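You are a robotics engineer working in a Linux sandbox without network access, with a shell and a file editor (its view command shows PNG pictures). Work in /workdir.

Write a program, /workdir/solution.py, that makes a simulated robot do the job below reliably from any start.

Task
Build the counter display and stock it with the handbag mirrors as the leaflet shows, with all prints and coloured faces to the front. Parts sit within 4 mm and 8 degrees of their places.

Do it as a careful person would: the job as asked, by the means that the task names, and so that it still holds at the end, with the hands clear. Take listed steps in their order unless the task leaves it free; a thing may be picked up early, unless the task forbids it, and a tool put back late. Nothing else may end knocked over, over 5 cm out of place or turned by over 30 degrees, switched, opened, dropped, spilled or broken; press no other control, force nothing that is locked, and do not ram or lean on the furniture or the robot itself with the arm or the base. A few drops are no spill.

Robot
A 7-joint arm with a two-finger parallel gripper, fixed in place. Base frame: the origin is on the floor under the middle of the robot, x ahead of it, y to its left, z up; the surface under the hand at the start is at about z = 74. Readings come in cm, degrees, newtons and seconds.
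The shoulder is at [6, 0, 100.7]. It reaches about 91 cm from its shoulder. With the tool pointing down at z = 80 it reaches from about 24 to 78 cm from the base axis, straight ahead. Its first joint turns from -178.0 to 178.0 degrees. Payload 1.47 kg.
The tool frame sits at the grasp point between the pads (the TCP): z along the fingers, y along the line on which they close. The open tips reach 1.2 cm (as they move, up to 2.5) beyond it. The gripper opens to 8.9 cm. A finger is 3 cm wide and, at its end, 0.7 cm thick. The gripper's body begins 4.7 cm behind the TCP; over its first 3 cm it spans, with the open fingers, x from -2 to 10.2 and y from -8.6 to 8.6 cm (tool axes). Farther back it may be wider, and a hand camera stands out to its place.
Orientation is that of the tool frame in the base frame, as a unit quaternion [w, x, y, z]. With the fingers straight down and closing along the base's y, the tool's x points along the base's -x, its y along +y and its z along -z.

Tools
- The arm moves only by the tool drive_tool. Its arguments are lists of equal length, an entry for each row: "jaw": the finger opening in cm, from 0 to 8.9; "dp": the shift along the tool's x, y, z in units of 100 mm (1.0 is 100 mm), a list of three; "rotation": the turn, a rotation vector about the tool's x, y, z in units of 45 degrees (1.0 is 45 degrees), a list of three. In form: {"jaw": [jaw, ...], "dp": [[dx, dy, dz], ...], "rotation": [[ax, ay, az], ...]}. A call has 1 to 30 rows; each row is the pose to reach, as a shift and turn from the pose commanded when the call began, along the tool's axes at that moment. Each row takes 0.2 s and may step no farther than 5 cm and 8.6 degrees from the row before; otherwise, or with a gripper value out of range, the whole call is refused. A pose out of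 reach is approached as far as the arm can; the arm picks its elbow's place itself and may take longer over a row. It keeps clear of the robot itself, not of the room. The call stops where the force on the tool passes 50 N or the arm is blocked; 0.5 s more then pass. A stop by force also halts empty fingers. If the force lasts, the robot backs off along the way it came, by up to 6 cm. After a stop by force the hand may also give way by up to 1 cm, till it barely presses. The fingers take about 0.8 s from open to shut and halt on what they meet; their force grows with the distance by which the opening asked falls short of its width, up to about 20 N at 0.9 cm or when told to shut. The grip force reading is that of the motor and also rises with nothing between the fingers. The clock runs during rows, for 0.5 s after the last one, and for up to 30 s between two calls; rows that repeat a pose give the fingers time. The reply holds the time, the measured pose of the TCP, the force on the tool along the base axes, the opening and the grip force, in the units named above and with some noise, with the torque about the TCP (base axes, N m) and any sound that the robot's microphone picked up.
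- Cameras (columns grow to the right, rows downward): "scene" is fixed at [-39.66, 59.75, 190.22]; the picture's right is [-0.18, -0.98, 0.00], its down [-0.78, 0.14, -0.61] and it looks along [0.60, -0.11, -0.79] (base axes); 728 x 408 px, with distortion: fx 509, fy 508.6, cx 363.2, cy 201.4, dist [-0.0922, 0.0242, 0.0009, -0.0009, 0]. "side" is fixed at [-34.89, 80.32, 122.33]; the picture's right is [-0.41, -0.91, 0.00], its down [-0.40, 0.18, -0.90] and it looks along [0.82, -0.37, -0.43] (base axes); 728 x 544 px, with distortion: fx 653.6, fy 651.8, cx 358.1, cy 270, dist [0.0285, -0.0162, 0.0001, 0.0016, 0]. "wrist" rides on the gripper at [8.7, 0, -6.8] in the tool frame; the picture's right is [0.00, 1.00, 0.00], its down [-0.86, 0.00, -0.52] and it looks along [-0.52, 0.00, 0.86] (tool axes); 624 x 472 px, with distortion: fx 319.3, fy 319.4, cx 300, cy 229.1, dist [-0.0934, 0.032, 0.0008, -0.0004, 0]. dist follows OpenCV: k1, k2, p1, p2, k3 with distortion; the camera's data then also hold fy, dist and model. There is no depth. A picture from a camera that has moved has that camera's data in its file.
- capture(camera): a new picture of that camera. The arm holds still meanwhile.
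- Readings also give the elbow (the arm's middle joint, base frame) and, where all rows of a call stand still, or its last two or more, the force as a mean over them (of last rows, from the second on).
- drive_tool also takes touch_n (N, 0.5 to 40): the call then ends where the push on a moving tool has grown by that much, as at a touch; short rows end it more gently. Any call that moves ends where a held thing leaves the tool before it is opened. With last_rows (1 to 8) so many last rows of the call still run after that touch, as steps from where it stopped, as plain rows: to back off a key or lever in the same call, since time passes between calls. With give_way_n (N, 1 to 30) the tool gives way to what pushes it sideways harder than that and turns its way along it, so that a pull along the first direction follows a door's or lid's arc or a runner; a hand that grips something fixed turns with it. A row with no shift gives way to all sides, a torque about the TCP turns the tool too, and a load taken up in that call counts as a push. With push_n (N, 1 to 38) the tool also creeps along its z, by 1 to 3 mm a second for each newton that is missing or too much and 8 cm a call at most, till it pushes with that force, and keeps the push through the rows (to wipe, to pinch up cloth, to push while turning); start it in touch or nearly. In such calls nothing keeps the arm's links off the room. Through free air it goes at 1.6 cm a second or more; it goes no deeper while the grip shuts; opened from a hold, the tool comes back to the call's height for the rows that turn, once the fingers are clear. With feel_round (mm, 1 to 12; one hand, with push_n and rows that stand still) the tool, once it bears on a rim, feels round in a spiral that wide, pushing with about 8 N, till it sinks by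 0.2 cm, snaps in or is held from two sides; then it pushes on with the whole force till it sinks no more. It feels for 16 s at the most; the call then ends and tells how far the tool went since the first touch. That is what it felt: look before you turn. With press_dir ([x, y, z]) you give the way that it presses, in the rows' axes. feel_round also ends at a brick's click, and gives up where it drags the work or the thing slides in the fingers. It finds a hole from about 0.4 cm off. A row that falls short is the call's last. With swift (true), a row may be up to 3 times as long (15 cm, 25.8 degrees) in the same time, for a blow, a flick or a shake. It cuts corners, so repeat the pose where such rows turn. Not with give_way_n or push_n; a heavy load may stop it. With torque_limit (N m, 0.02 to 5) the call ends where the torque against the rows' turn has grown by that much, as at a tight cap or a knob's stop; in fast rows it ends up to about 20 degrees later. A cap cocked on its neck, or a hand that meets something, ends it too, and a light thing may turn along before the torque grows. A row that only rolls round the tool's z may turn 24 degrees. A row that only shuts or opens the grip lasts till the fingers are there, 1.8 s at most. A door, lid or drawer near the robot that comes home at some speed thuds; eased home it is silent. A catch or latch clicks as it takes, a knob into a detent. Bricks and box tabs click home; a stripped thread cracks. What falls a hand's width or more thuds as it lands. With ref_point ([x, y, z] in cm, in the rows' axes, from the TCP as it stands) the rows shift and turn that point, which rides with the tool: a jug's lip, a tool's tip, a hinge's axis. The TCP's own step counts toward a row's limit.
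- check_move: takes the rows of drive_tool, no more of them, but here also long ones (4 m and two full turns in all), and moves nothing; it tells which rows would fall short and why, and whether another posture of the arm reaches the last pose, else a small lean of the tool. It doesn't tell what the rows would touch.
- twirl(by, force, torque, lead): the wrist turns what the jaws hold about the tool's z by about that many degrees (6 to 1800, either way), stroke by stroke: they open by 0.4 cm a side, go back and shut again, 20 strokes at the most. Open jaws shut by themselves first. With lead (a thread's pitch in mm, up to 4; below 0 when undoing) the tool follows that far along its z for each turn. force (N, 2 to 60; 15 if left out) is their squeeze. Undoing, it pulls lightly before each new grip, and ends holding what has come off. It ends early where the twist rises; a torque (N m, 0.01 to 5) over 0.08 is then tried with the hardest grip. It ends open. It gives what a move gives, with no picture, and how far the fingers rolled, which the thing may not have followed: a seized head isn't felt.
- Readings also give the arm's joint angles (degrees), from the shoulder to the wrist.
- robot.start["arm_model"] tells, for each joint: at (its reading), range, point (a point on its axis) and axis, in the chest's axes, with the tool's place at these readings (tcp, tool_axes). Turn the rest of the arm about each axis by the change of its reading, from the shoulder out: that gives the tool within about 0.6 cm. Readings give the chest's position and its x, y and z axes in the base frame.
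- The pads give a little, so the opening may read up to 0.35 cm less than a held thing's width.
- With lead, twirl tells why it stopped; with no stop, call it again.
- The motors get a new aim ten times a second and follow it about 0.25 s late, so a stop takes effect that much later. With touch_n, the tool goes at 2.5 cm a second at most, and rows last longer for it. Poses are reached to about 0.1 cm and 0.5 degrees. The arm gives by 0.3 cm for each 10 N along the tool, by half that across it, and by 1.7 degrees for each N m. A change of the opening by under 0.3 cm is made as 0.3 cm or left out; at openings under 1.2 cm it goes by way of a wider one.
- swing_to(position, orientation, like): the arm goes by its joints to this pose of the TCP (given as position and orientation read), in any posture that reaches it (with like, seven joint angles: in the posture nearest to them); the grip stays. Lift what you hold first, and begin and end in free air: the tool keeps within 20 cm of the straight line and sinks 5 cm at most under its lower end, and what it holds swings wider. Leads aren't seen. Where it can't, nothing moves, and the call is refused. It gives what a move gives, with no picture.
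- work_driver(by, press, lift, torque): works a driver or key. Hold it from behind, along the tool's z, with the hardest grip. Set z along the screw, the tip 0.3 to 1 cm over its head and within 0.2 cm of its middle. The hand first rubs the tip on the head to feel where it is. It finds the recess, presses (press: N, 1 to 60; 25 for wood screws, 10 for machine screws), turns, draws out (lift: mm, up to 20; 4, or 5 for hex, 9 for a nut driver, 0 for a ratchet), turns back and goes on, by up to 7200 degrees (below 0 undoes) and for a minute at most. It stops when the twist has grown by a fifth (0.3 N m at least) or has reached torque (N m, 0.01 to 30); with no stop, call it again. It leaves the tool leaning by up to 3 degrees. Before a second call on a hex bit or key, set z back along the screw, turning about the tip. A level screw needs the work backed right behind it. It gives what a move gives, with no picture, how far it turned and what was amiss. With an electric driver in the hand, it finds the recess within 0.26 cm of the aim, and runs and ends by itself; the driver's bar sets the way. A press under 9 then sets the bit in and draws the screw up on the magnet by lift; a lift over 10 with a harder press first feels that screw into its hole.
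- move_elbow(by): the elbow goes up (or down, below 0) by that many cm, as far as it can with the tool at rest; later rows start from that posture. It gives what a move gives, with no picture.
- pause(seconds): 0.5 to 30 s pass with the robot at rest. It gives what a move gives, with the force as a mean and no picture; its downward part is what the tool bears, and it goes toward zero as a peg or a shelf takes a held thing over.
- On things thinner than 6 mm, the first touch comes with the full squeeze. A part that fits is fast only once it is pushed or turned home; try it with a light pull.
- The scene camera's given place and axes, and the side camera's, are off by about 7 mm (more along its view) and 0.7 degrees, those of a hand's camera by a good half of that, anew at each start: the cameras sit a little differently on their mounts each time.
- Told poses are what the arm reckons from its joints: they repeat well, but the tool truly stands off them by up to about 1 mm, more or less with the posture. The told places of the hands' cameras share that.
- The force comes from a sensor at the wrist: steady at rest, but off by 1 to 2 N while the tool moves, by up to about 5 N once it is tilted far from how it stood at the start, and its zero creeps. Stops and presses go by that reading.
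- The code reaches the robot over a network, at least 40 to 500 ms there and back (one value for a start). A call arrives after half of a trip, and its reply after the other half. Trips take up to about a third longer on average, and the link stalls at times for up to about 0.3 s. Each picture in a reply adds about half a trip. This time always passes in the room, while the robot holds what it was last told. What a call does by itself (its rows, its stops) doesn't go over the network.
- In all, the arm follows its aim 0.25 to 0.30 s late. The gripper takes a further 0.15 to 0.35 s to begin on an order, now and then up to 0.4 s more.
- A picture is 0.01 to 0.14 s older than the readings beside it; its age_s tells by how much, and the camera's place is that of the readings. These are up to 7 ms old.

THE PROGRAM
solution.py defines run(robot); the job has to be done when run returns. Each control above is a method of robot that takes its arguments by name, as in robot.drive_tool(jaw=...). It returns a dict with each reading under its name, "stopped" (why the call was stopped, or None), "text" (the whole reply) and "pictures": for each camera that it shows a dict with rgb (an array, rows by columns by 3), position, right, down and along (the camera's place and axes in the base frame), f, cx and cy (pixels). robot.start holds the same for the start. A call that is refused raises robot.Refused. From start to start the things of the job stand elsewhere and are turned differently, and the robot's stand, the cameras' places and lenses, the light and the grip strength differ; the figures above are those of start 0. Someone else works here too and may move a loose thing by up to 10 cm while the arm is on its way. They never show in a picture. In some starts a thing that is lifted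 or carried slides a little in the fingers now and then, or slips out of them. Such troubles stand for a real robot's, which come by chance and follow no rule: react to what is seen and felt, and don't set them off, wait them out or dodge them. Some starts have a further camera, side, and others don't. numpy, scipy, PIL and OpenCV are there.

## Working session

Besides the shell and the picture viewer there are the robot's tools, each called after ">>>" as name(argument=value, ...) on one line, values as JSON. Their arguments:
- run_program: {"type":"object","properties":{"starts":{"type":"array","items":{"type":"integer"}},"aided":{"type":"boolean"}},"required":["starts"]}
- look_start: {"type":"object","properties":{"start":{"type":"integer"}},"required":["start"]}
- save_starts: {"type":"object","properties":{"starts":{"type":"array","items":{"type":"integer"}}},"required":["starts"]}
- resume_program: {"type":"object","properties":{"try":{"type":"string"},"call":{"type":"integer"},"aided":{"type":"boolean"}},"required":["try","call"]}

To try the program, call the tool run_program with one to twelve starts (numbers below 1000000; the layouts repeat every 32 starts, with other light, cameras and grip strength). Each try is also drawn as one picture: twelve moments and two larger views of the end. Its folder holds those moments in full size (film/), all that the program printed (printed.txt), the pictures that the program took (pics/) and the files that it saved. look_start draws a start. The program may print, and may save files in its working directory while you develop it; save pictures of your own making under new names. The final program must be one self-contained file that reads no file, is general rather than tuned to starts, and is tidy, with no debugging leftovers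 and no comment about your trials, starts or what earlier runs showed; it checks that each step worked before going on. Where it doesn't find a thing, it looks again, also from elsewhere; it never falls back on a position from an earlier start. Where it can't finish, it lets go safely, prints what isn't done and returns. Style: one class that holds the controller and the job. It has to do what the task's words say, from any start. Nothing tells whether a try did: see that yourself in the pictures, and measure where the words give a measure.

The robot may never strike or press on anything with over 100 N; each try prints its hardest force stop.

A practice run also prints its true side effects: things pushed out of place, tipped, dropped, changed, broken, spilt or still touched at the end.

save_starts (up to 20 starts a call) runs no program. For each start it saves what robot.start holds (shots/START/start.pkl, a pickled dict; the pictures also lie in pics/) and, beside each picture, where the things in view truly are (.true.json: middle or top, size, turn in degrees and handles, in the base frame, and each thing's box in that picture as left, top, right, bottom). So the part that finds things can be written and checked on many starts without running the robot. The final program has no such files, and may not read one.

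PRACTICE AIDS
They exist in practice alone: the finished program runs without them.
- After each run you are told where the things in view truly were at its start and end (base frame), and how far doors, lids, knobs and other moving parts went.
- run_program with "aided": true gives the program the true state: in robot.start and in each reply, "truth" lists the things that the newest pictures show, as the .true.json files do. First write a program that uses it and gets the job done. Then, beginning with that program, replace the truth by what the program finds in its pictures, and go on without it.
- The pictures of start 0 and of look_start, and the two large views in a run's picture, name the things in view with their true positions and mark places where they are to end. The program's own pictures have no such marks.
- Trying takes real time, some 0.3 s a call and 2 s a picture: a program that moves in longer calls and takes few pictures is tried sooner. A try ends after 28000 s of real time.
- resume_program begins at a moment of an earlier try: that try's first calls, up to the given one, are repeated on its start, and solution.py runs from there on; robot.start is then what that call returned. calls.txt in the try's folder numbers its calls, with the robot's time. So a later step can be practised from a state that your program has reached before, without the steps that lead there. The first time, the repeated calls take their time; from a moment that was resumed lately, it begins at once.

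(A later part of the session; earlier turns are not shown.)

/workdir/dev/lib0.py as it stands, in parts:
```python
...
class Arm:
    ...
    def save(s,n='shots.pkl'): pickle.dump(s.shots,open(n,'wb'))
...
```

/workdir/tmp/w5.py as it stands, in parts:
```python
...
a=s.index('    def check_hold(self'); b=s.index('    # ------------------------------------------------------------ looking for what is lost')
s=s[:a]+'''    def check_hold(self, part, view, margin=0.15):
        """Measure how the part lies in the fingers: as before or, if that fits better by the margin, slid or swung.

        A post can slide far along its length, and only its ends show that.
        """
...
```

```bash
cd /workdir && sed -n 1372,1884p dev/core.py
```

```text
            guesses += [(pose, (0.1, 0.1, 0.1, 1, 1, 1)) for pose in self.tumbled(thing, views, centre, radius)]
        return max((self.fit_guess(thing, views, *guess) for guess in guesses), key=lambda fit: fit.weight)

    def right_way_round(self, thing, views):
        """Of the thing's pose and its half turns, the fit that agrees best with edges, faces and how it stood."""
        pivot = frame(*thing.model.bulk if thing.kind in ("post", *MIRRORS) else thing.model.middle)
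        flips = [pivot @ turn(axis, 180) @ inv(pivot) for axis in ("zxy" if thing.kind in GRIPS else "z")]
        starts = [thing.rel @ flip @ frame(z=slide) for flip in [np.eye(4)] + flips
                  for slide in ((0, 3, -3) if thing.kind == "post" else (0,))]
        fits = [self.fit_guess(thing, views, pose, (0.2, 0.2, 0.2, 1.5, 1.5, 1.5)) for pose in starts]
        fits = [self.polish(thing, views, fit.pose, 4) for fit in fits] if thing.kind in GRIPS else fits
        habit = 0.1 if thing.kind in ("ticket", "header", "mirror rack") else 0.01
        back = "mirror" if thing.kind in MIRRORS else "blank"

        def merit(fit):
            score = fit.weight / max(1, *(f.weight for f in fits))
            score += habit * (np.trace(fit.pose[:3, :3].T @ thing.last[:3, :3]) + fit.pose[2, 2])
            for pose, due in ((fit.pose, thing.kind), (fit.pose @ flips[0], back)) if thing.kind in FRONTS else ():
                face = self.face_at(thing, pose, views, (thing.kind, back))
                score += 0 if face is None else 0.3 if face == due else -0.3
            return score

        fit = max(fits, key=merit)
        if thing.kind in GRIPS:
            fit = self.polish(thing, views, fit.pose, 15)
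            if thing.kind == "post":
                fit.pose = fit.pose @ turn("z", heading(fit.pose[2, :2]) - 90)
            fit = self.settle(thing, views, fit)
        return fit

    def find(self, thing):
        """Look for a lost thing near its last place, then from other sides and farther off; whether it was found."""
        centre, ghost = np.r_[apply(thing.last, thing.model.middle)[:2], self.table + 1], thing.rel
        swing, thing.searches = 25 * thing.searches, thing.searches + 1
        sure, best = 0.45 if thing.kind == "mirror rack" else 0.62, None
        expected = thing.hints + [thing.last] * (not thing.loose)
        if not self.held:
            self.set_jaw(8.9)
        self.take_reply(self.robot.pause(seconds=2))
        for radius, distance in ((12, 32), (22, 42), (WORKPLACE[1], None)):
            if distance is None:
                views = self.overview(range(swing - 70, 100, 30))
            else:
                views = self.look_round(centre, distance, swing + 4 * (radius - 12))
            fit = self.search(thing, views, centre, radius)
            if fit.share > 0.35:
                thing.rel = fit.pose
                views = self.look_round(self.middle(thing), 18 + np.ptp(thing.model.hull, axis=0).max() / 2, swing - 30)
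                thing.rel = self.search(thing, views, self.middle(thing), 3).pose
                fit = self.right_way_round(thing, views)
                if fit.count > 60 and fit.share > (best.share if best else sure - 0.06 - 0.04 * thing.searches):
                    best = fit
                thing.rel = best.pose if best else ghost
            if best and (best.share > sure or any(apart(best.pose, pose)[0] < 0.4 for pose in expected)):
                break
        if best:
            self.take_as_found(thing, best.pose)
        else:
            thing.rel = NOWHERE if thing.kind in GRIPS else ghost
            print(f"The {thing.kind} is not to be found.")
        return best is not None

    def take_as_found(self, thing, pose):
        if apart(pose, thing.last)[0] < 0.3:
            thing.least_share *= 0.75
        thing.rel, thing.lost, thing.loose = pose, False, thing.kind in GRIPS

    # ------------------------------------------------------------ planning a move

    def seat_pose(self, seat):
        """Where the part is to stand, from the present places of the things that carry it."""
        poses = [self.pose(host.part) @ rel for host, rel in seat.hosts]
        if len(poses) == 1:
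            return poses[0]
        left, right = (p[:3, 3] for p in poses)
        return frame(*(left + right) / 2, heading(right - left))

    def station(self, seat, spin, cost=0.0):
        """A place to set a part down; spin is its pose in the seat, give is how far the tips may seem to sink in."""
        return SimpleNamespace(name=seat.name, seat=seat, spin=spin, pose=self.seat_pose(seat) @ spin, wider=0.0,
                               cost=cost, give=0.0 if seat.depth else 0.2)

    def stances(self, part):
        """Stations at which a part can be gripped; a header on the counter may be tipped by the fingers."""
        tippable = part.kind == "header" and part.on is None and part.rel[2, 2] > 0.9
        tips = (0, -26, -18, -10, 10, 18, 26) if tippable else (0,)
        spins = [frame(y=-0.6 * np.sign(tip)) @ turn("x", tip) @ frame(y=0.6 * np.sign(tip)) for tip in tips]
        give = part.loose * (0.2 + max(0, self.table - apply(self.pose(part), part.model.hull)[:, 2].min()))
        return [SimpleNamespace(name=id(part), seat=None, spin=spin, pose=self.pose(part) @ spin, wider=0.17 * abs(tip),
                                cost=bool(tip) + 0.05 * abs(tip), give=give) for tip, spin in zip(tips, spins)]

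    def free_spots(self, part):
        """Name, place and bearer of the roomiest spots on the counter and, for a side, of the base's middle."""
        spots = [("deck", self.base.rel @ frame(z=DECK), self.base)] if part.kind == "side" else []
        points = self.random.dirichlet(np.full(len(self.area), 0.25), 400) @ self.area
        column, obstacles = box(-1, 1, -1, 1, 0, 20)[None], self.obstacles([part])[:-1]
        merit = np.array([gap_between(frame(*p, self.table) @ column, obstacles, 14) for p in points])
        merit -= 0.3 * np.maximum(np.abs(np.linalg.norm(points - self.shoulder[:2], axis=1) - 48) - 8, 0)
        for k in range(5):
            point = points[merit.argmax()]
            merit[np.linalg.norm(points - point, axis=1) < 7] = -np.inf
            spots.append((f"spot {k}", frame(*point, self.table), None))
        return spots

    def stopovers(self, part):
        """Stations at which a part can be left for a new grip: free slots of its rack, and free spots."""
        def seat(name, host, rel, depth):
            return SimpleNamespace(name=name, hosts=[(SimpleNamespace(part=host), rel)], depth=depth)

        stations, as_it_is = [], grounded(part.model, self.pose(part))
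        for rack in self.of_kind(*CONTENTS):
            for k, (kind, rel) in enumerate(CONTENTS[rack.kind]):
                if GRIPS[kind] is GRIPS[part.kind] and not rack.lost and \
                        gap_between(rack.rel @ rel @ part.model.solid, self.obstacles([part, rack])[:-1]) > 0.2:
                    depth = rack.model.hull[:, 2].max() - apply(rel, part.model.hull)[:, 2].min()
                    slot = seat(f"slot {k}", rack, rel, depth)
                    stations += [self.station(slot, turn("z", a), 1.0) for a in SYMMETRY.get(part.kind, (0, 180))]
        for name, place, under in self.free_spots(part):
            ground, obstacles = seat(name, None, place, 0.0), self.obstacles([part, under])[:-1]
            for rest, yaw in product([*RESTS[part.kind], as_it_is], range(0, 360, 30)):
                extent = np.ptp(apply(rest, part.model.hull), axis=0)
                cost = 10 if rest is as_it_is else 0.5 * extent[2] / extent[:2].min()
                station = self.station(ground, turn("z", yaw) @ rest, cost)
                if gap_between(station.pose @ part.model.solid, obstacles) > 1.5:
                    stations.append(station)
        return stations

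    def station_cost(self, part, station, grip, obstacles):
        """How hard it is to hold the part there with this grip, to come and go along the fingers, and to lift it."""
        tool, depth = station.pose @ grip.tool, DEPTH[part.kind]
        back, lifted, over = tool @ frame(z=-STANDOFF), frame(z=depth + 1.5) @ tool, frame(z=depth + 5) @ tool
        obstacles = frame(z=-station.give) @ obstacles
        room = min(self.clearance(between(tool, back, [0, 0.3, 0.6, 1]), obstacles, grip.opening + station.wider, []),
                   self.clearance([tool, lifted, frame(z=depth + 4) @ tool], obstacles, grip.width, []))
        joints = self.posture(tool) if room > 0.02 else None
        if joints is None or any(self.inverse(pose, joints) is None for pose in (back, lifted)):
            return np.inf
        entry = back if station.seat is None else over
        if self.link_clearance([joints], obstacles) < 0.5 or self.posture(entry) is None:
            return np.inf
        cost = 0.5 * self.strain(joints) + 0.25 / (room + 0.05) + 2 * max(0, 0.5 - room)
        if part.kind == "post" and station.seat is not None:
            cost += hidden(apply(station.pose, [[0, 0, depth + 0.3]]), (tool @ MOUNT)[:3, 3], obstacles)[0]
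        return cost

    @staticmethod
    def cheapest_way(costs, handling, starts, goals, moves):
        """Total cost and (station, grip) pairs, two a move, from one of the first stations to one of the last."""
        count = len(costs)
        spent, ways, best = np.where(np.arange(count) < starts, 0, np.inf), [[]] * count, (np.inf, [])
        for _ in range(moves):
            taking = spent[:, None] + costs
            leaving = taking.min(0) + handling + costs
            sources, spent = taking.argmin(0), leaving.min(1)
            ways = [ways[sources[g]] + [(sources[g], g), (s, g)] for s, g in enumerate(leaving.argmin(1))]
            goal = count - goals + spent[-goals:].argmin()
            best = min(best, (spent[goal], ways[goal]))
            spent = spent + 5
            spent[:starts] = spent[-goals:] = np.inf
        return best

    def plan_move(self, part, goals, stopovers=()):
        """The first move of the cheapest way to bring the part to one of the goals; or None.

        Each station's cost is guessed at first, and worked out only when it lies on the way that looks best.
        """
        grips, starts, obstacles = GRIPS[part.kind], self.stances(part), self.obstacles([part])
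        stations = [*starts, *stopovers, *goals]
        poses = np.array([station.pose for station in stations])
        hands = [corners(grip.tool @ hand_boxes(grip.width)).reshape(-1, 3) for grip in grips]
        lowest = np.array([(poses[:, 2, :3] @ hand.T).min(1) for hand in hands]).T
        lowest += [[s.pose[2, 3] + s.give] for s in stations]
        upward = poses[:, 2, :3] @ np.array([grip.tool[:3, 2] for grip in grips]).T
        rough = 5 * (1 + upward) + [[s.cost + self.setbacks[s.name, id(g)] for g in grips] for s in stations]
        rough[(upward > 0.1) | (lowest < self.table)] = np.inf
        costs, settled = rough + np.where(lowest < self.table + 0.4, 1.0, 0.15), np.zeros(rough.shape, bool)
        if part is self.held:
            costs[0], settled[0] = [0 if grip is self.grip else np.inf for grip in grips], True
        handling = np.array([grip.cost for grip in grips])
        for _ in range(4000):
            total, way = self.cheapest_way(costs, handling, len(starts), len(goals), 4 if stopovers else 1)
            if total == np.inf:
                break
            unsettled = [pair for pair in way if not settled[pair]]
            if not unsettled:
                (start, g), (end, _) = way[:2]
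                return SimpleNamespace(part=part, grip=grips[g], start=stations[start], end=stations[end], cost=total)
            for s, g in unsettled:
                costs[s, g] = rough[s, g] + self.station_cost(part, stations[s], grips[g], obstacles)
                settled[s, g] = True
                if costs[s, g] == np.inf:
                    break
        return None

    def plan_for(self, seat):
        """The next move towards filling the seat: with the part in the hand, else with a loose one, else with any."""
        goals = [self.station(seat, turn("z", a)) for a in SYMMETRY.get(seat.kind, [0])]
        spare = [self.held] if self.held else self.spare(seat.kind)
        first = [part for part in spare if part.loose and self.setbacks[id(part), seat.name] < 4]
        for parts in (first, [part for part in spare if not any(part is f for f in first)]):
            moves = [move for part in parts if (move := self.plan_move(part, goals))]
            if not any(move.cost < 10 for move in moves):
                moves += [move for part in parts if (move := self.plan_move(part, goals, self.stopovers(part)))]
            if moves:
                return min(moves, key=lambda move: move.cost)
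        return None

    def plan_drag(self, part):
        """Tool pose at which the shut fingers rest on the part, and the shift that takes it into the open; or None."""
        solid, obstacles = self.pose(part) @ part.model.solid, self.obstacles([part])
        walls = obstacles[corners(obstacles)[..., 2].max(1) > corners(solid)[..., 2].min() + 0.8]
        column = apply(self.pose(part), part.model.bulk) + np.outer(np.arange(10, -0.1, -0.05), [0, 0, 1])
        spot, fence = column[within(column, solid).argmax()], cv2.convexHull(self.area.astype(np.float32))

        def room(shift):
            return gap_between(frame(*shift) @ solid, walls, 5)

        def merit(shift):
            end = (spot + shift)[:2]
            astray = max(0, -cv2.pointPolygonTest(fence, end.tolist(), True))
            awkward = max(0, abs(np.linalg.norm(end - self.shoulder[:2]) - 48) - 10)
            return room(shift) - 0.7 * astray - 0.4 * awkward - 0.05 * np.linalg.norm(shift)

        shifts = [apply(turn("z", a), [length, 0, 0]) for a in range(0, 360, 15) for length in (2.5, 5, 8, 12)]
        shifts = [s for s in shifts if all(room(s * k) > min(0.1, room(s * 0)) - 0.2 for k in np.linspace(0.1, 1, 10))]
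        tools = [frame(*spot) @ downward(azimuth, tilt) @ frame(x=-1.52 * np.sign(tilt), z=-finger_reach(0))
                 for azimuth in range(0, 360, 30) for tilt in (0, 20, -20, 35, -35, -50, -65)]
        postures = [(tool, joints) for tool in tools
                    if self.clearance([tool, tool @ frame(z=-STANDOFF)], obstacles, 0) > 0.2
                    and (joints := self.posture(tool)) is not None and self.link_clearance([joints], obstacles) > 0.5]
        postures.sort(key=lambda p: self.strain(p[1]) + 5 * p[0][2, 2])
        for shift, (tool, joints) in product(sorted(shifts, key=merit, reverse=True)[:20], postures):
            end = frame(*shift) @ tool
            if self.clearance(between(tool, end, np.linspace(0, 1, 8)), obstacles, 0) > 0.2 and \
                    self.inverse(end, joints) is not None:
                return tool, shift
        return None

    def spare(self, kind):
        return [t for t in self.known() if t.kind == kind and not t.placed]

    # ------------------------------------------------------------ taking and placing

    def pick(self, move):
        """Take the part as planned and lift it out."""
        part, grip, opening = move.part, move.grip, move.grip.opening + move.start.wider

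        def aim(shaded=False):
            self.track(part, self.snap(), shaded)
            return self.pose(part) @ move.start.spin @ grip.tool

        self.set_jaw(opening)
        self.travel(move.start.pose @ grip.tool @ frame(z=-STANDOFF))
        goal = aim()
        self.glide(goal @ frame(z=-STANDOFF + 2))
        free = self.glide(goal, 0.5, touch_n=6)
        if apart(self.tool, goal)[0] > (0.6 if free else 0.3):
            self.glide(goal @ frame(z=-STANDOFF))
            aim()
            if free:
                raise NoWay(f"the {part.kind} is out of reach")
            raise Trouble(f"the fingers met something beside the {part.kind}")
        goal = aim(shaded=True)
        if part.loose and self.clearance([goal], self.obstacles([part]), grip.width) < 0.25:
            goal = self.skim(goal, finger_reach(grip.width) - finger_reach(opening))
        self.glide(goal, 1.0)
        self.set_jaw(0)
        if abs(self.gap - grip.width) > min(0.5, 0.6 * grip.width):
            self.let_go(opening)
            self.lose(part, "was missed by the fingers")
        offset = untwist(inv(self.tool @ grip.pinch) @ self.pose(part) @ move.start.spin @ grip.tool @ grip.pinch)
        part.hints, taken = [self.pose(part), move.end.pose], self.aim
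        part.on, part.rel = self.hand, grip.pinch @ twist(offset * [1, 0, 1, 0, 1, 0]) @ inv(grip.tool @ grip.pinch)
        self.grip, self.hold = grip, part.rel
        lifted = self.glide(frame(z=DEPTH[part.kind] + 1.5) @ self.aim, 0.6)
        view = self.snap()
        if part.loose:
            self.hold = self.fit([part], [view], (0.1, 0.1, 0.1, 1.5, 3, 2.5), grip.pinch).pose
        if not (lifted and self.check_hold(part, view)):
            self.glide(taken, 0.3, touch_n=5)
            self.put(part, self.pose(part), None)
            self.let_go(opening)
            self.lose(part, "did not come up as it should")

    def skim(self, goal, growth):
        """Feel for the ground under a low grip; the pose from which the tips, growing as they shut, just reach it."""
        self.glide(frame(z=0.3) @ goal, 1.0)
        return goal if self.glide(frame(z=-0.55 - growth) @ goal, 0.1, touch_n=2.5) else self.tool @ frame(z=-growth)

    def drag(self, part, tool, shift):
        """Slide the part along under the shut finger tips."""
        self.setbacks[id(part), "drag"] += 1
        self.set_jaw(0)
        self.travel(tool @ frame(z=-STANDOFF))
        if self.glide(frame(z=0.6) @ tool, 0.5, touch_n=5) and not self.glide(frame(z=-1.5) @ tool, 0.1, touch_n=4):
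            self.glide(frame(*shift) @ self.aim, 0.4, push_n=7, press_dir=(-self.aim[2, :3]).tolist())
            part.rel = frame(*shift) @ part.rel
        self.glide(self.aim @ frame(z=-STANDOFF), 1.5)
        self.aim = self.tool
        self.lose(part, "had to be slid into the open")

    def let_go(self, opening):
        self.set_jaw(opening)
        self.glide(self.aim @ frame(z=-STANDOFF), 1.5)

    def insert(self, part, seat, spin):
        """Carry the part over its seat and lower it till it stands.

        After a first miss even a slight slide in the fingers is believed; then the seat is felt for all round.
        """
        depth, hosts = seat.depth, [host.part for host, _ in seat.hosts if host.part is not None]

        def above(height):
            return self.seat_pose(seat) @ frame(z=height) @ spin @ inv(part.rel)

        def look(margin=0.15):
            view = self.snap()
            for host in hosts[:1]:
                self.refresh(self.root(host), view)
            for host in hosts:
                if host.on is not None:
                    self.refine(host, view)
            self.check_hold(part, view, margin)

        self.travel(above(depth + 5))
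        look()
        self.glide(above(depth + 3.5))
        self.glide(above(depth + 0.7), 0.5, touch_n=8)
        for misses, offset in enumerate(SEARCH):
            look(0.02 if misses == 1 else 0.15)
            if apart(self.tool, above(depth + 0.7))[1] > 0.45:
                self.glide(above(depth + 0.7), 0.5, touch_n=8)
            across = self.tool[:3, 1]
            miss = (self.seat_pose(seat) @ spin - self.pose(part))[:3, 3]
            miss += offset[0] * np.cross([0, 0, 1], across) + offset[1] * across
            home = frame(*miss + (self.tool - self.aim)[:3, 3]) @ self.aim
            touched = not (self.glide(frame(z=depth + 0.4) @ home, 0.5, touch_n=8)
                           and self.glide(frame(z=-0.8) @ home, 0.1, touch_n=5))
            short = (self.pose(part) - self.seat_pose(seat) @ spin)[2, 3]
            if not hosts or touched and short < min(1.2, max(0.45 * depth, depth - 0.55)):
                return
            self.glide(above(max(depth, short) + 0.7), 0.5)
        raise Trouble(f"the {part.kind} does not go in")

    def carrier(self, seat):
        return seat.hosts[0][0].part if len(seat.hosts) == 1 else self.base

    def set_down(self, move):
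        """Set the held part down at the end of the move, and see that it stays there."""
        part, seat, spin = move.part, move.end.seat, move.end.spin
        part.hints = [part.hints[0], move.end.pose]
        self.insert(part, seat, spin)
        self.put(part, self.seat_pose(seat) @ spin, self.carrier(seat))
        part.loose = part.on is None
        self.let_go(move.grip.opening)
        view = self.snap()
        self.track(part, view)
        if not self.stands_true(part, [view]):
            self.lose(part, "stands beside its place")

    def claim(self, seat):
        """Count a part that stands in the seat as placed; whether there is one."""
        for part in self.spare(seat.kind):
            offset, middle = inv(self.seat_pose(seat)) @ self.pose(part), frame(*part.model.middle)
            misses = [apart(turn("z", a) @ middle, offset @ middle) for a in SYMMETRY.get(seat.kind, [0])]
            distance, angle = min(misses, key=lambda miss: miss[1])
            if part is not self.held and distance < 0.35 and angle < 16 and offset[2, 2] > np.cos(6 * DEG):
                spin = turn("z", -heading(offset[:3, 0]) if seat.kind == "post" else 180 * (offset[0, 0] < 0))
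                self.put(part, self.pose(part) @ spin, self.carrier(seat))
                seat.part, part.placed, part.loose = part, True, False
                return True
        return False

    def carry_out(self, move, seat):
        """Make the move; if it goes wrong, that grip and its like are less likely to be chosen there again."""
        station = move.start
        try:
            if not self.held:
                self.pick(move)
            station = move.end
            self.set_down(move)
        except (Trouble, self.robot.Refused) as trouble:
            if not self.base.lost:
                self.setbacks[id(move.part), seat.name] += 1
                for grip in GRIPS[move.part.kind] if move.part.loose else [move.grip]:
                    if np.all(np.array(apart(grip.tool, move.grip.tool)) < (0.7, 12)):
                        self.setbacks[station.name, id(grip)] += 12 if self.held or isinstance(trouble, NoWay) else 2
            raise

    def advance(self, seat):
        """Move a part towards the seat, else look for one again, else slide one free; False if nothing can be done."""
        while self.in_the_way and not self.held:
            self.stow(self.in_the_way.pop())
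        move = self.plan_for(seat)
        if move:
            self.carry_out(move, seat)
            return True
        for part in self.of_kind(seat.kind):
            if part.lost and part.searches < 3:
                self.find(part)
                return True
            if part.loose and not (part.lost or self.held) and self.setbacks[id(part), "drag"] < 4 and \
                    (way := self.plan_drag(part)):
                self.drag(part, *way)
        print(f"{seat.name.capitalize()}: there is no way to bring a {seat.kind}.")
        return False

    def fill(self, seat):
        """Bring a part to the seat, starting afresh after each mishap from how things stand then."""
        for attempt in range(14):
            try:
                if attempt:
                    self.rise()
                for thing in [t for t in self.things if t.lost]:
                    if thing.searches < (1 if thing.kind in GRIPS else 3):
                        self.find(thing)
                if self.base.lost or self.claim(seat) or not self.advance(seat) or self.claim(seat):
                    break
            except (Trouble, self.robot.Refused) as trouble:
                print(f"{seat.name.capitalize()}: {trouble}.")
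        if self.held:
            self.stow(self.held)

    def stow(self, part):
        """Put a part that has no place for now out of the way, from the hand or from the display."""
        for _ in range(4):
            move = not (part.lost or part.placed) and self.plan_move(part, self.stopovers(part))
            if not move:
                return
            try:
                self.rise()
                if not self.held:
                    self.pick(move)
                self.set_down(move)
                return
            except (Trouble, self.robot.Refused):
                self.setbacks[move.end.name, id(move.grip)] += 12

    # ------------------------------------------------------------ the whole job

    def list_seats(self):
        """The leaflet's steps in their order: each part's name and kind, and where it stands on what."""
        def seat(name, kind, *hosts):
            return SimpleNamespace(name=name, kind=kind, hosts=hosts, depth=DEPTH[kind], part=None)

        base, hands = SimpleNamespace(part=self.base), (("left", -1), ("right", 1))
        sides = [seat(f"{name} side", "side", (base, frame(11.2 * s, 0, DECK + 0.1))) for name, s in hands]
        steps = {level: seat(f"{level} step", "step", *[(side, frame(0, y, z)) for side in sides])
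                 for level, (y, z) in zip(("bottom", "middle", "top"), LEDGES)}
        posts = [seat(f"{name} post", "post", (base, frame(8.5 * s, 8, DECK - DEPTH["post"]))) for name, s in hands]
        signs = [seat("price ticket", "ticket", (base, frame(0, -8.2, DECK - DEPTH["ticket"]))),
                 seat("header sign", "header", *[(post, frame(z=16.3)) for post in posts])]
        rows = [[seat(f"{colour} mirror of the {level} row", colour, (steps[level], frame(x, 0, 0.6)))
                 for colour, x in zip(colours, (-6.7, 0, 6.7))] for level, colours in ROWS.items()]
        self.stages = [sides, list(steps.values()), posts, signs, *rows]
        self.seats = sum(self.stages, [])

    def inspect(self):
        """Look the display over from all sides; a part that is out of place loses its seat, as do those on it."""
        views = self.look_round(apply(self.pose(self.base), [0, 0, 9]), 32)
        fit = self.fit(self.family(self.base), views, (0.2, 0.2, 0.1, 0.15, 0.15, 0.5))
        if fit.share < 0.35:
            self.lose(self.base, "is not where it was")
        self.base.rel = fit.pose
        for seat, part in [(seat, seat.part) for seat in self.seats if seat.part]:
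            astray, unborne = not self.stands_true(part, views), not self.is_borne(seat)
            if astray or unborne:
                seat.part, part.placed = None, False
            if unborne:
                self.in_the_way.append(part)
            if astray:
                print(f"Inspection: the {seat.name} is not in its place.")
                self.mislay(part)

    @staticmethod
    def is_borne(seat):
        return all(host.part for host, _ in seat.hosts)

    def work_through(self, stages):
        """Fill the seats in their order, each twice if need be, and again while the inspection finds fault."""
        for _ in range(3):
            for seat in [seat for stage in stages for seat in 2 * stage]:
                if seat.part is None and self.is_borne(seat) and not self.held:
                    self.fill(seat)
            try:
                if self.base.lost and not self.find(self.base):
                    return
                self.inspect()
                if all(seat.part for stage in stages for seat in stage):
                    return
            except (Trouble, self.robot.Refused) as trouble:
                print(f"Inspection: {trouble}.")

    def withdraw(self):
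        """Take the hand up and away from the work."""
        try:
            self.rise()
            self.travel(frame(self.shoulder[0] + 32, 0, self.table + 42) @ downward(180))
        except (Trouble, self.robot.Refused) as trouble:
            print(f"Withdrawing: {trouble}.")

    def run(self):
        if self.survey():
            self.list_seats()
            self.work_through([stage for stage in self.stages if stage[0].kind not in MIRRORS])
            self.work_through(self.stages)
        self.withdraw()
        undone = [seat.name for seat in self.seats if seat.part is None] if self.seats else ["the whole display"]
        print(f"Not done: {', '.join(undone)}." if undone else "The display is built and stocked.")


def run(robot):
    DisplayBuilder(robot).run()
```

```bash
cd /workdir && python3 - <<'E'
from PIL import Image
ids=[46,51,56,60,68,72]
W=Image.new('RGB',(624*3,472*2))
for k,i in enumerate(ids):
    W.paste(Image.open(f'runs/067_start318/pics/{i:03d}_wrist.png').convert('RGB'),(624*(k%3),472*(k//3)))
W.save('tmp/a.png')
E
sed -n 1,75p runs/067_start318/calls.txt | cut -c1-90 | grep -n capture
```

```text
6:6 10.3 s capture
8:8 13.9 s capture
11:11 17.7 s capture
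13:13 21.3 s capture
16:16 25.4 s capture
18:18 28.8 s capture
22:22 52.4 s capture
25:25 56.5 s capture
28:28 61.8 s capture
31:31 65.6 s capture
34:34 73.8 s capture
36:36 77.0 s capture
40:40 87.2 s capture
44:44 95.6 s capture
47:47 101.4 s capture
53:53 115.3 s capture
56:56 120.7 s capture
60:60 126.9 s capture
64:64 134.4 s capture
67:67 138.9 s capture
71:71 145.9 s capture
```

View /workdir/tmp/a.png

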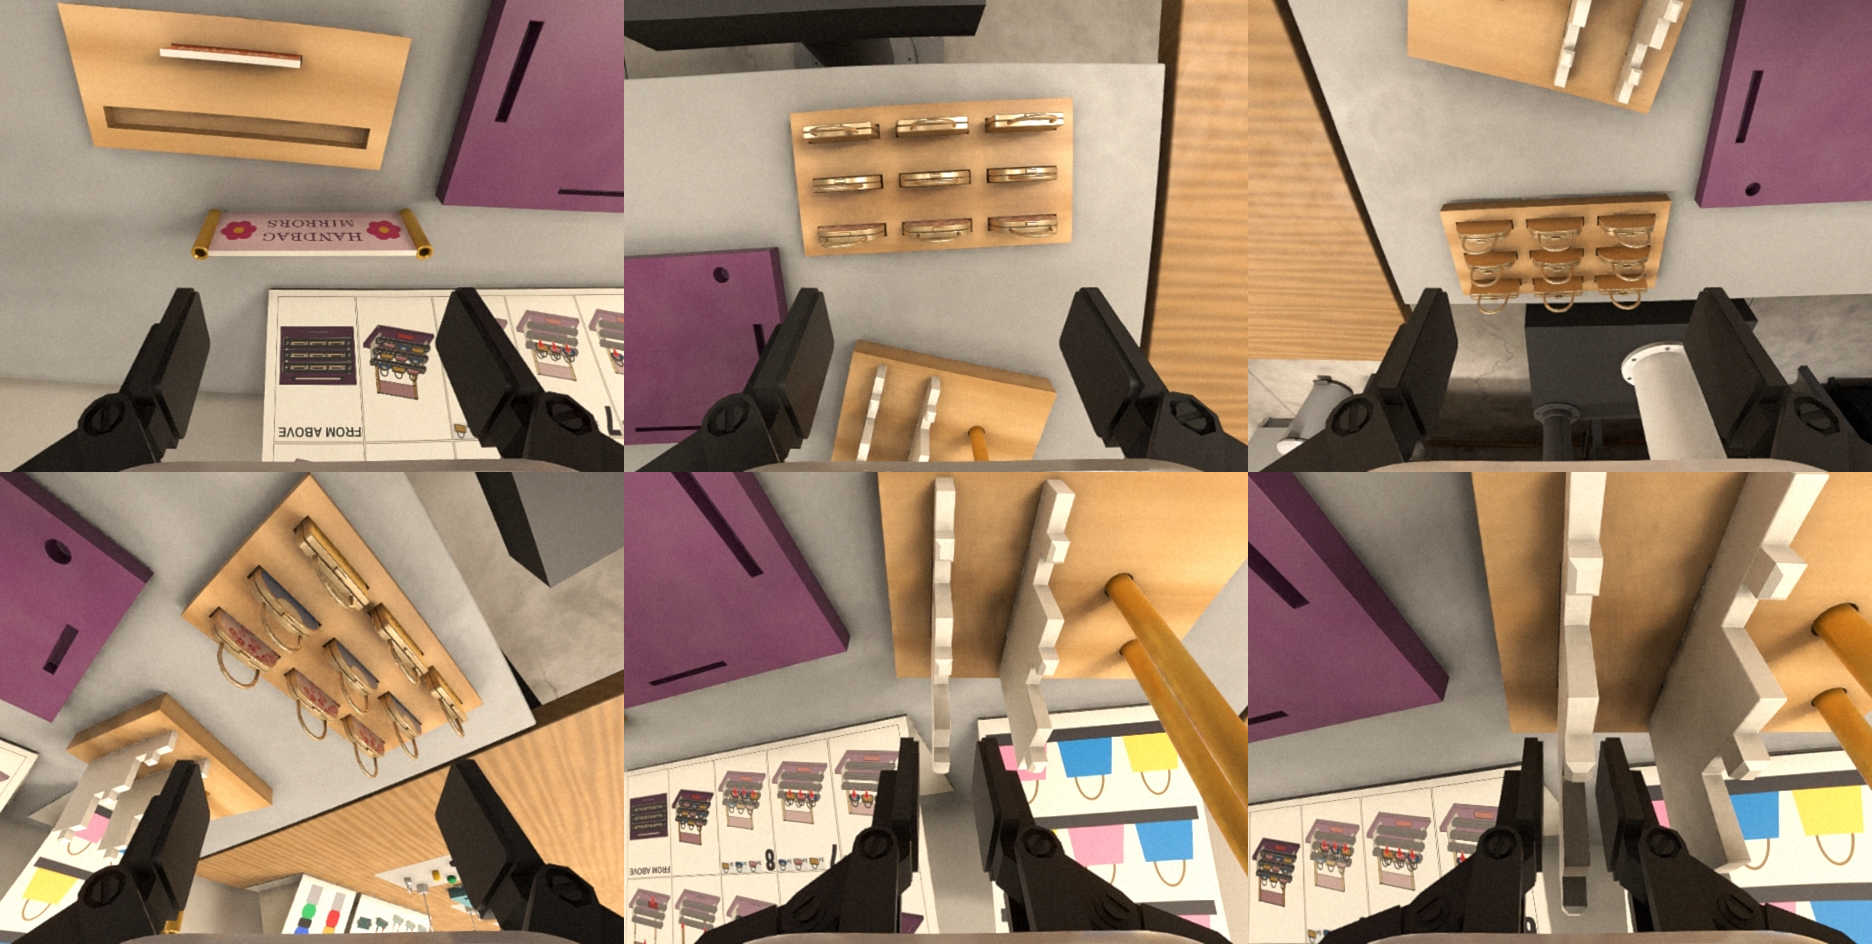

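```bash
cd /workdir && cat dev/hooks.py dev/exp8.py; cat dev/vs.py | head -50; sed -n 459,600p dev/core.py
```

```text
# ======== development hooks
import pickle, time, os
np.set_printoptions(precision=3, suppress=True, linewidth=170)
def p6(T):
    d = untwist(T); return np.round(np.r_[d[:3], d[3:] / DEG], 2).tolist()
MID = {'side': 3.85, 'step': 0.9, 'post': 9.65, 'ticket': 1.6, 'header': 2.75}
class Spy:
    def __init__(s, robot, b): s._r, s._b = robot, b
    def __getattr__(s, k): return getattr(s._r, k)
    def capture(s, **k):
        s._b.shot = s._r.capture(**k); return s._b.shot
    def swing_to(s, **k):
        q0, t0 = np.round(s._b.joints / DEG).tolist(), s._b.last['t']
        try: r = s._r.swing_to(**k)
        except s._r.Refused as e:
            print('   swing REFUSED', str(e)[:200], q0, np.round(k['like']).tolist(), np.round(s._b.tool[:3, 3]).tolist(), np.round(k['position']).tolist()); raise
        d = np.abs(np.array(r['joint angles']) - k['like']).max()
        if d > 6 or r['t'] - t0 > 7: print('   swing OFF', round(d), 'dt', round(r['t'] - t0, 1), q0, np.round(k['like']).tolist(), np.round(r['joint angles']).tolist())
        return r
class Dev(DisplayBuilder):
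    nv = 0
    def __init__(self, robot):
        super().__init__(robot); self.robot = Spy(robot, self)
    def take_reply(self, r):
        self.last = r; self.force = np.array(r.get("mean force", r["ft_force"]))
        extra = [l for l in r['text'].split('\n') if l.split(':')[0] not in r or 'sound' in l.split(':')[0] or 'heard' in l]
        if extra or r['stopped']: print('   reply t', r['t'], (r['stopped'] or '')[:70], extra)
        return super().take_reply(r)
    def glide(self, goal, pace=3.0, **o):
        r = super().glide(goal, pace, **o)
        if ('touch_n' in o or 'push_n' in o) and getattr(self, 'verbose', 1): print('     glide', pace, o, 'err', p6(frame(*(self.tool[:3,3]-goal[:3,3])) @ twist(np.r_[0,0,0,untwist(self.tool @ inv(goal))[3:]])), 'F', self.force)
        return r
    def plan_for(self, seat):
        t0 = time.time(); p = super().plan_for(seat)
        if p is None: return p
        G = p.start.pose @ p.grip.tool; E = p.end.pose @ p.grip.tool
        print(f" plan {p.part.kind} -> {p.end.name} cost {p.cost:.2f} pinch {p6(p.grip.tool @ p.grip.pinch)[:3]} w {p.grip.width} gcost {p.grip.cost} look {np.round(p.grip.tool[:3,0],2)} z {np.round(p.grip.tool[:3,2],2)} worldz {np.round(G[:3,2],2)} -> {np.round(E[:3,2],2)} open {p.grip.opening} {time.time()-t0:.1f}s")
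        return p
    def drag(self, part, tool, shift):
        print(f"  nudge {part.kind} {np.round(shift, 1).tolist()} from {np.round(self.middle(part), 1).tolist()} tilt {np.arccos(min(1, -tool[2, 2])) / DEG:.0f}"); super().drag(part, tool, shift)
    def fill(self, seat):
        print('\n==', seat.name, 't', self.last['t']); super().fill(seat)
    def inspect(self):
        print('\n== inspect', 't', self.last['t']); super().inspect()
    def search(self, thing, views, centre, radius):
        q = getattr(self, 'quiet', 0); self.quiet = 1; t0 = time.time(); r = super().search(thing, views, centre, radius); self.quiet = q
        print(f"  search {thing.kind} r {radius} v{[v.n for v in views]} share {r.share:.2f} n {r.count} {p6(r.pose)} {time.time()-t0:.1f}s {self.true_off(thing, r.pose, views)}"); return r
    def true_off(self, thing, pose, views):
        T = [t for v in views for t in (getattr(v, 'truth', None) or [])]
        if not T: return ''
        c = apply(pose, [0, 0, MID.get(thing.kind, 3.0)]); t = min(T, key=lambda t: np.linalg.norm(c - t['centre']))
        return f"TRUE {t['name']} off {np.round(t['centre'] - c, 2)} tilt {t['tilt']} vs {np.arccos(min(1, pose[2, 2])) / DEG:.0f}"
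    def right_way_round(self, thing, views):
        self.quiet = 1; r = super().right_way_round(thing, views); self.quiet = 0
        print(f"  found? {thing.kind} v{[v.n for v in views]} share {r.share:.2f} n {r.count} {p6(r.pose)} {self.true_off(thing, r.pose, views)}"); return r
    def set_jaw(self, o):
        super().set_jaw(o)
        if o == 0: print('     shut', self.gap, self.last['grip_force'], self.force)
    def insert(self, part, seat, spin):
        super().insert(part, seat, spin); print('     seated', p6(inv(self.seat_pose(seat) @ spin) @ self.pose(part)))
    def snap(self):
        v = super().snap(); rep = self.shot; v.n = self.nv; self.nv += 1
        T = rep.get('truth'); T = v.truth = T if T is None or isinstance(T, list) else T['things']
        if T and self.riders(self.hand):
            p = self.riders(self.hand)[0]; c = apply(self.pose(p), [0, 0, MID.get(p.kind, 3.0)])
            t = min(T, key=lambda t: np.linalg.norm(c - t['centre']))
            print(f"     TRUTH v{v.n} {t['name']} off(tool axes) {np.round((t['centre'] - c) @ self.tool[:3, :3], 2)} dz {t['centre'][2] - c[2]:.2f} tilt {t['tilt']} vs {np.arccos(min(1, self.pose(p)[2, 2])) / DEG:.0f} yaw {(t['yaw'] - heading(self.pose(p)[:, 0]) + 90) % 180 - 90:.0f} gap {self.gap}")
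        os.makedirs('v', exist_ok=True)
        ix = lambda t: None if t is None else -1 if t is self.hand else [i for i, u in enumerate(self.things) if u is t][0]
        pickle.dump(dict(view={k: x for k, x in vars(v).items() if k not in ('linear', 'maps')}, mount=self.mount_error, table=self.table, t=self.last['t'],
                         things=[(t.kind, t.rel, ix(t.on), t.placed) for t in self.things]), open(f'v/{v.n:03d}.pkl', 'wb'))
        return v
    def fit(self, group, views, spread, axes=None, start=None, calibrate=False, hunt=True):
        t0 = time.time(); th = group[0]
        before = start if start is not None else th.rel if th.on is self.hand else self.pose(th)
        r = super().fit(group, views, spread, axes, start, calibrate, hunt)
        ax = before if axes is None else axes
        if getattr(self, 'quiet', 0): return r
        print(f"   fit {th.kind}{'*' if th.on is self.hand else ''}+{len(group)-1} v{[getattr(v,'n',-1) for v in views]} share {r.share:.2f} n {r.count} d {p6(inv(ax) @ r.pose @ inv(before) @ ax)} {time.time()-t0:.1f}s")
        return r
    def locate(self, thing, views, *a, **k):
        self.quiet = 1; t0 = time.time(); r = super().locate(thing, views, *a, **k); self.quiet = 0
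        print('  locate', thing.kind, r, p6(thing.rel), f'{time.time()-t0:.1f}s'); return r

import builtins as _b, sys as _s
_log = open('log.txt', 'w')
def print(*a):
    _b.print(*a, file=_log, flush=True)
    if str(a[0])[:1] == '!' or str(a[0])[:8] in ('Not done', 'The disp'): _b.print(*a)
def run(robot):
    b = Dev(robot); b.run(); print('! t', b.last['t'], 'views', b.nv)
"""contact sheet of a run's saved views: vs.py RUN "[ids]" [cols] [scale] [overlay]"""
import sys, glob, pickle, numpy as np, cv2
sys.path.insert(0,'/workdir/dev'); sys.path.insert(0,'/workdir/tmp')
import core as C
from core import *
from types import SimpleNamespace as NS
class R:
    start=pickle.load(open('/workdir/shots/16/start.pkl','rb'))
def rundir(r):
    r=str(r).split('_'); return sorted(glob.glob(f'/workdir/runs/{int(r[0]):03d}_start'+(r[1] if len(r)>1 else '*')))[0]
def load(r,n,b=None):
    d=pickle.load(open(f'{rundir(r)}/v/{n:03d}.pkl','rb'))
    b=b or DisplayBuilder(R); v=NS(**d['view']); v.maps=None
    v.linear=cv2.GaussianBlur((v.rgb.astype(np.float32)/255)**2.2,(0,0),0.65)
    b.mount_error=d['mount']; b.table=d['table']; b.hand.rel=v.tool; b.things=[]; b.gap=v.gap
    for k,rel,on,pl in d['things']: b.add(k,rel).placed=pl
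    for t,(k,rel,on,pl) in zip(b.things,d['things']): t.on=None if on is None else b.hand if on==-1 else b.things[on]
    return b,v
def draw(b,v,sc=1,things=None,crop=None):
    im=v.rgb; x0=y0=0
    if crop is not None: x0,y0,x1,y1=crop; im=im[y0:y1,x0:x1]
    im=cv2.resize(im,None,fx=sc,fy=sc,interpolation=cv2.INTER_CUBIC if sc>1 else cv2.INTER_AREA)
    for t in (b.things if things is None else things):
        P=b.pose(t); s=b.outline(v,moved(P,t.model.edges),np.concatenate([P@grown(t.model.boxes,-.015),b.blockers(v,[t])]))
        for p in s.pixels: cv2.circle(im,tuple((((p-[x0,y0]+.5)*sc-.5)*16).astype(int).tolist()),12 if sc>1.5 else 6,(0,255,0),-1,cv2.LINE_AA,4)
    return im
def sheet(ims,cols,path='/workdir/tmp/a.png'):
    h=max(i.shape[0] for i in ims); w=max(i.shape[1] for i in ims)
    S=np.zeros((h*((len(ims)+cols-1)//cols),w*cols,3),np.uint8)
    for k,i in enumerate(ims): S[k//cols*h:k//cols*h+i.shape[0],k%cols*w:k%cols*w+i.shape[1]]=i
    cv2.imwrite(path,S[...,::-1])
if __name__=='__main__':
    a=sys.argv; ids=list(eval(a[2])); cols=int(a[3]) if len(a)>3 else 3; sc=float(a[4]) if len(a)>4 else 1; ov=int(a[5]) if len(a)>5 else 0
    crop=eval(a[6]) if len(a)>6 else None
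    ims=[]
    for n in ids:
        b,v=load(a[1],n); im=draw(b,v,sc,None if ov else [],crop); im=np.ascontiguousarray(im)
        cv2.putText(im,str(n),(5,18),0,.6,(255,0,0),2); ims.append(im)
    sheet(ims,cols)
def ortho(b,v,P,x0,x1,y0,y1,res=60,grid=True):
    """plane z=0 of P"""
    X,Y=np.meshgrid(np.arange(x0,x1,1/res),np.arange(y1,y0,-1/res))
    px,ok=b.project(v,apply(P,np.stack([X,Y,0*X],-1)))
    im=cv2.remap(v.rgb,px.astype(np.float32),None,cv2.INTER_CUBIC); im[~ok]=0
    im=(255*(im/255.)**.7).astype(np.uint8)
    if grid:
        for x in np.arange(np.ceil(x0*2)/2,x1,.5):
            for y in np.arange(np.ceil(y0*2)/2,y1,.5): cv2.circle(im,(int(round((x-x0)*res)),int(round((y1-y)*res))),2 if x%1==0 and y%1==0 else 1,(0,255,0) if x*y else (255,0,0),-1)
    return im
class DisplayBuilder:
    """The controller and the job."""

    def __init__(self, robot):
        self.robot = robot
        self.random = np.random.default_rng(0)
        self.hand = SimpleNamespace(kind="hand", on=None, rel=np.eye(4), lost=False)
        self.things, self.stages, self.seats, self.in_the_way = [], [], [], []
        self.base = self.grip = self.hold = self.area = None
        self.setbacks = Counter()
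        self.table = 74.0
        self.counter = np.zeros(3)
        self.mount_error = np.eye(4)
        self.gain = max(1.0, HIGHLIGHT / max(np.percentile(robot.start["pictures"]["wrist"]["rgb"], 95), 20))
        self.take_reply(robot.start)
        self.aim, self.jaw = self.tool, min(self.gap, 8.9)
        arm, chest = robot.start["arm_model"], np.eye(4)
        chest[:3] = np.c_[np.array(robot.start["chest axes"]).T, robot.start["chest position"]]
        self.arm = SimpleNamespace(
            at=np.array(arm["at"]) * DEG, range=np.array(arm["range"]) * DEG, points=apply(chest, arm["point"]),
            axes=unit(np.array(arm["axis"]) @ chest[:3, :3].T),
            tool=chest @ np.r_[np.c_[np.array(arm["tool_axes"]).T, arm["tcp"]], [[0, 0, 0, 1]]])
        self.shoulder = self.arm.points[1]

    # ------------------------------------------------------------ the things

    def add(self, kind, rel, on=None):
        """A thing rides on another, on the hand or on the counter (None); loose ones lie where they came to rest."""
        thing = SimpleNamespace(kind=kind, model=MODELS[kind], rel=rel, on=on, placed=False, loose=False, lost=False,
                                last=rel, hints=[], searches=0, least_share=0.5 if kind == "step" else 0.35)
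        self.things.append(thing)
        return thing

    def pose(self, thing):
        return np.eye(4) if thing is None else self.pose(thing.on) @ thing.rel

    def middle(self, thing):
        return apply(self.pose(thing), thing.model.middle)

    def put(self, thing, pose, on):
        thing.on, thing.rel = on, inv(self.pose(on)) @ pose

    @property
    def held(self):
        return next(iter(self.riders(self.hand)), None)

    def known(self):
        return [t for t in self.things if not self.root(t).lost]

    def riders(self, thing):
        return [t for t in self.things if t.on is thing]

    def of_kind(self, *kinds):
        return [t for t in self.things if t.kind in kinds]

    def family(self, thing):
        return [thing] + [t for rider in self.riders(thing) for t in self.family(rider)]

    def root(self, thing):
        return thing if thing.on is None else self.root(thing.on)

    def obstacles(self, but=()):
        """Boxes round everything that the hand could hit; the counter comes last."""
        boxes = [self.pose(t) @ t.model.solid for t in self.things
                 if t.on is not self.hand and not any(t is b for b in but)]
        return np.concatenate(boxes + [[MAST, box(-150, 150, -150, 150, 0, self.table)]])

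    # ------------------------------------------------------------ kinematics

    def forward(self, joints):
        """Tool pose, and a point and the direction of each joint axis."""
        pose, points, axes = np.eye(4), [], []
        for point, axis, angle in zip(self.arm.points, self.arm.axes, joints - self.arm.at):
            points.append(apply(pose, point))
            axes.append(pose[:3, :3] @ axis)
            step = twist([0, 0, 0, *(axis * angle)])
            step[:3, 3] = point - step[:3, :3] @ point
            pose = pose @ step
        return pose @ self.arm.tool, np.array(points), np.array(axes)

    def inverse(self, goal, seed):
        """Joints near the seed that reach the goal with the elbow up and off the stops, or None."""
        low, high = self.arm.range.T + [[10 * DEG], [-10 * DEG]]
        low[1], low[3] = -60 * DEG, 25 * DEG
        joints = np.clip(seed, low, high)
        for count in range(40):
            pose, points, axes = self.forward(joints)
            error = np.r_[goal[:3, 3] - pose[:3, 3], 30 * cv2.Rodrigues(goal[:3, :3] @ pose[:3, :3].T)[0].ravel()]
            jacobian = np.r_[np.cross(axes, pose[:3, 3] - points).T, 30 * axes.T]
            free = np.ones(7)
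            for _ in range(2):
                step = free * (jacobian.T @ np.linalg.solve(jacobian * free @ jacobian.T + np.eye(6), error))
                free *= ~((joints <= low) & (step < 0) | (joints >= high) & (step > 0))
            if count < 25 and free.all():
                spare = np.linalg.svd(jacobian)[2][-1]
                step -= spare * (spare @ (joints * [0, 0, 0.7, 0, 0.2, 0, 0]))
            step = np.clip(joints + step * min(1, 0.4 / max(np.abs(step).max(), 1e-9)), low, high) - joints
            if np.abs(step).max() < 0.002:
                break
            joints = joints + step
        return joints if np.linalg.norm(error) < 0.15 else None

    def strain(self, joints):
        """How awkward a posture is: a swung elbow, a stretched arm, joints near their stops."""
        near = np.clip(0.45 - np.minimum(joints - self.arm.range[:, 0], self.arm.range[:, 1] - joints), 0, None)
        swung = 0.3 * (joints[2] ** 2 + joints[4] ** 2) + 2 * (np.sin(joints[1]) * np.sin(joints[2])) ** 2
        return swung + 6 * near @ near + 6 * max(0, 0.8 - joints[3]) ** 2

    def posture(self, goal):
        """The least awkward joints that reach the goal, or None."""
        flange = apply(goal, FLANGE) - self.shoulder
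        if np.linalg.norm(flange) > 72.5:
            return None
        azimuth = heading(flange)
        roll = (azimuth - heading(goal[:3, 1]) + 90) % 360 - 180
        seeds = [(0, roll)] if abs(roll) < 140 else [(60, 165), (-60, -165), (-60, 165), (60, -165), (0, roll)]
        found = [self.inverse(goal, np.array([azimuth - 0.7 * swivel, 15, swivel, 110, 0, 60, wrist]) * DEG)
                 for swivel, wrist in seeds]
        return min((q for q in found if q is not None), key=self.strain, default=None)

    # ------------------------------------------------------------ moving

    def take_reply(self, reply):
        w, x, y, z = reply["orientation"]
        self.hand.rel = twist(np.r_[reply["position"], Rotation.from_quat([x, y, z, w]).as_rotvec()])
        self.joints = np.array(reply["joint angles"]) * DEG
        self.gap = reply["finger_gap"]
        self.stopped = reply["stopped"]

    @property
    def tool(self):
        return self.hand.rel

    def follow(self, poses, **options):
        """Drive through the poses; False if the arm was stopped on the way."""
        for first in range(0, len(poses), 30):
            path = [self.aim, *poses[first:first + 30]]
            rows = np.array([untwist(inv(self.aim) @ p) for p in path[1:]])
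            self.take_reply(self.robot.drive_tool(
                jaw=[self.jaw] * len(rows), dp=(rows[:, :3] / 10).tolist(),
                rotation=(rows[:, 3:] / (45 * DEG)).tolist(), **options))
            self.aim = path[-1]
```

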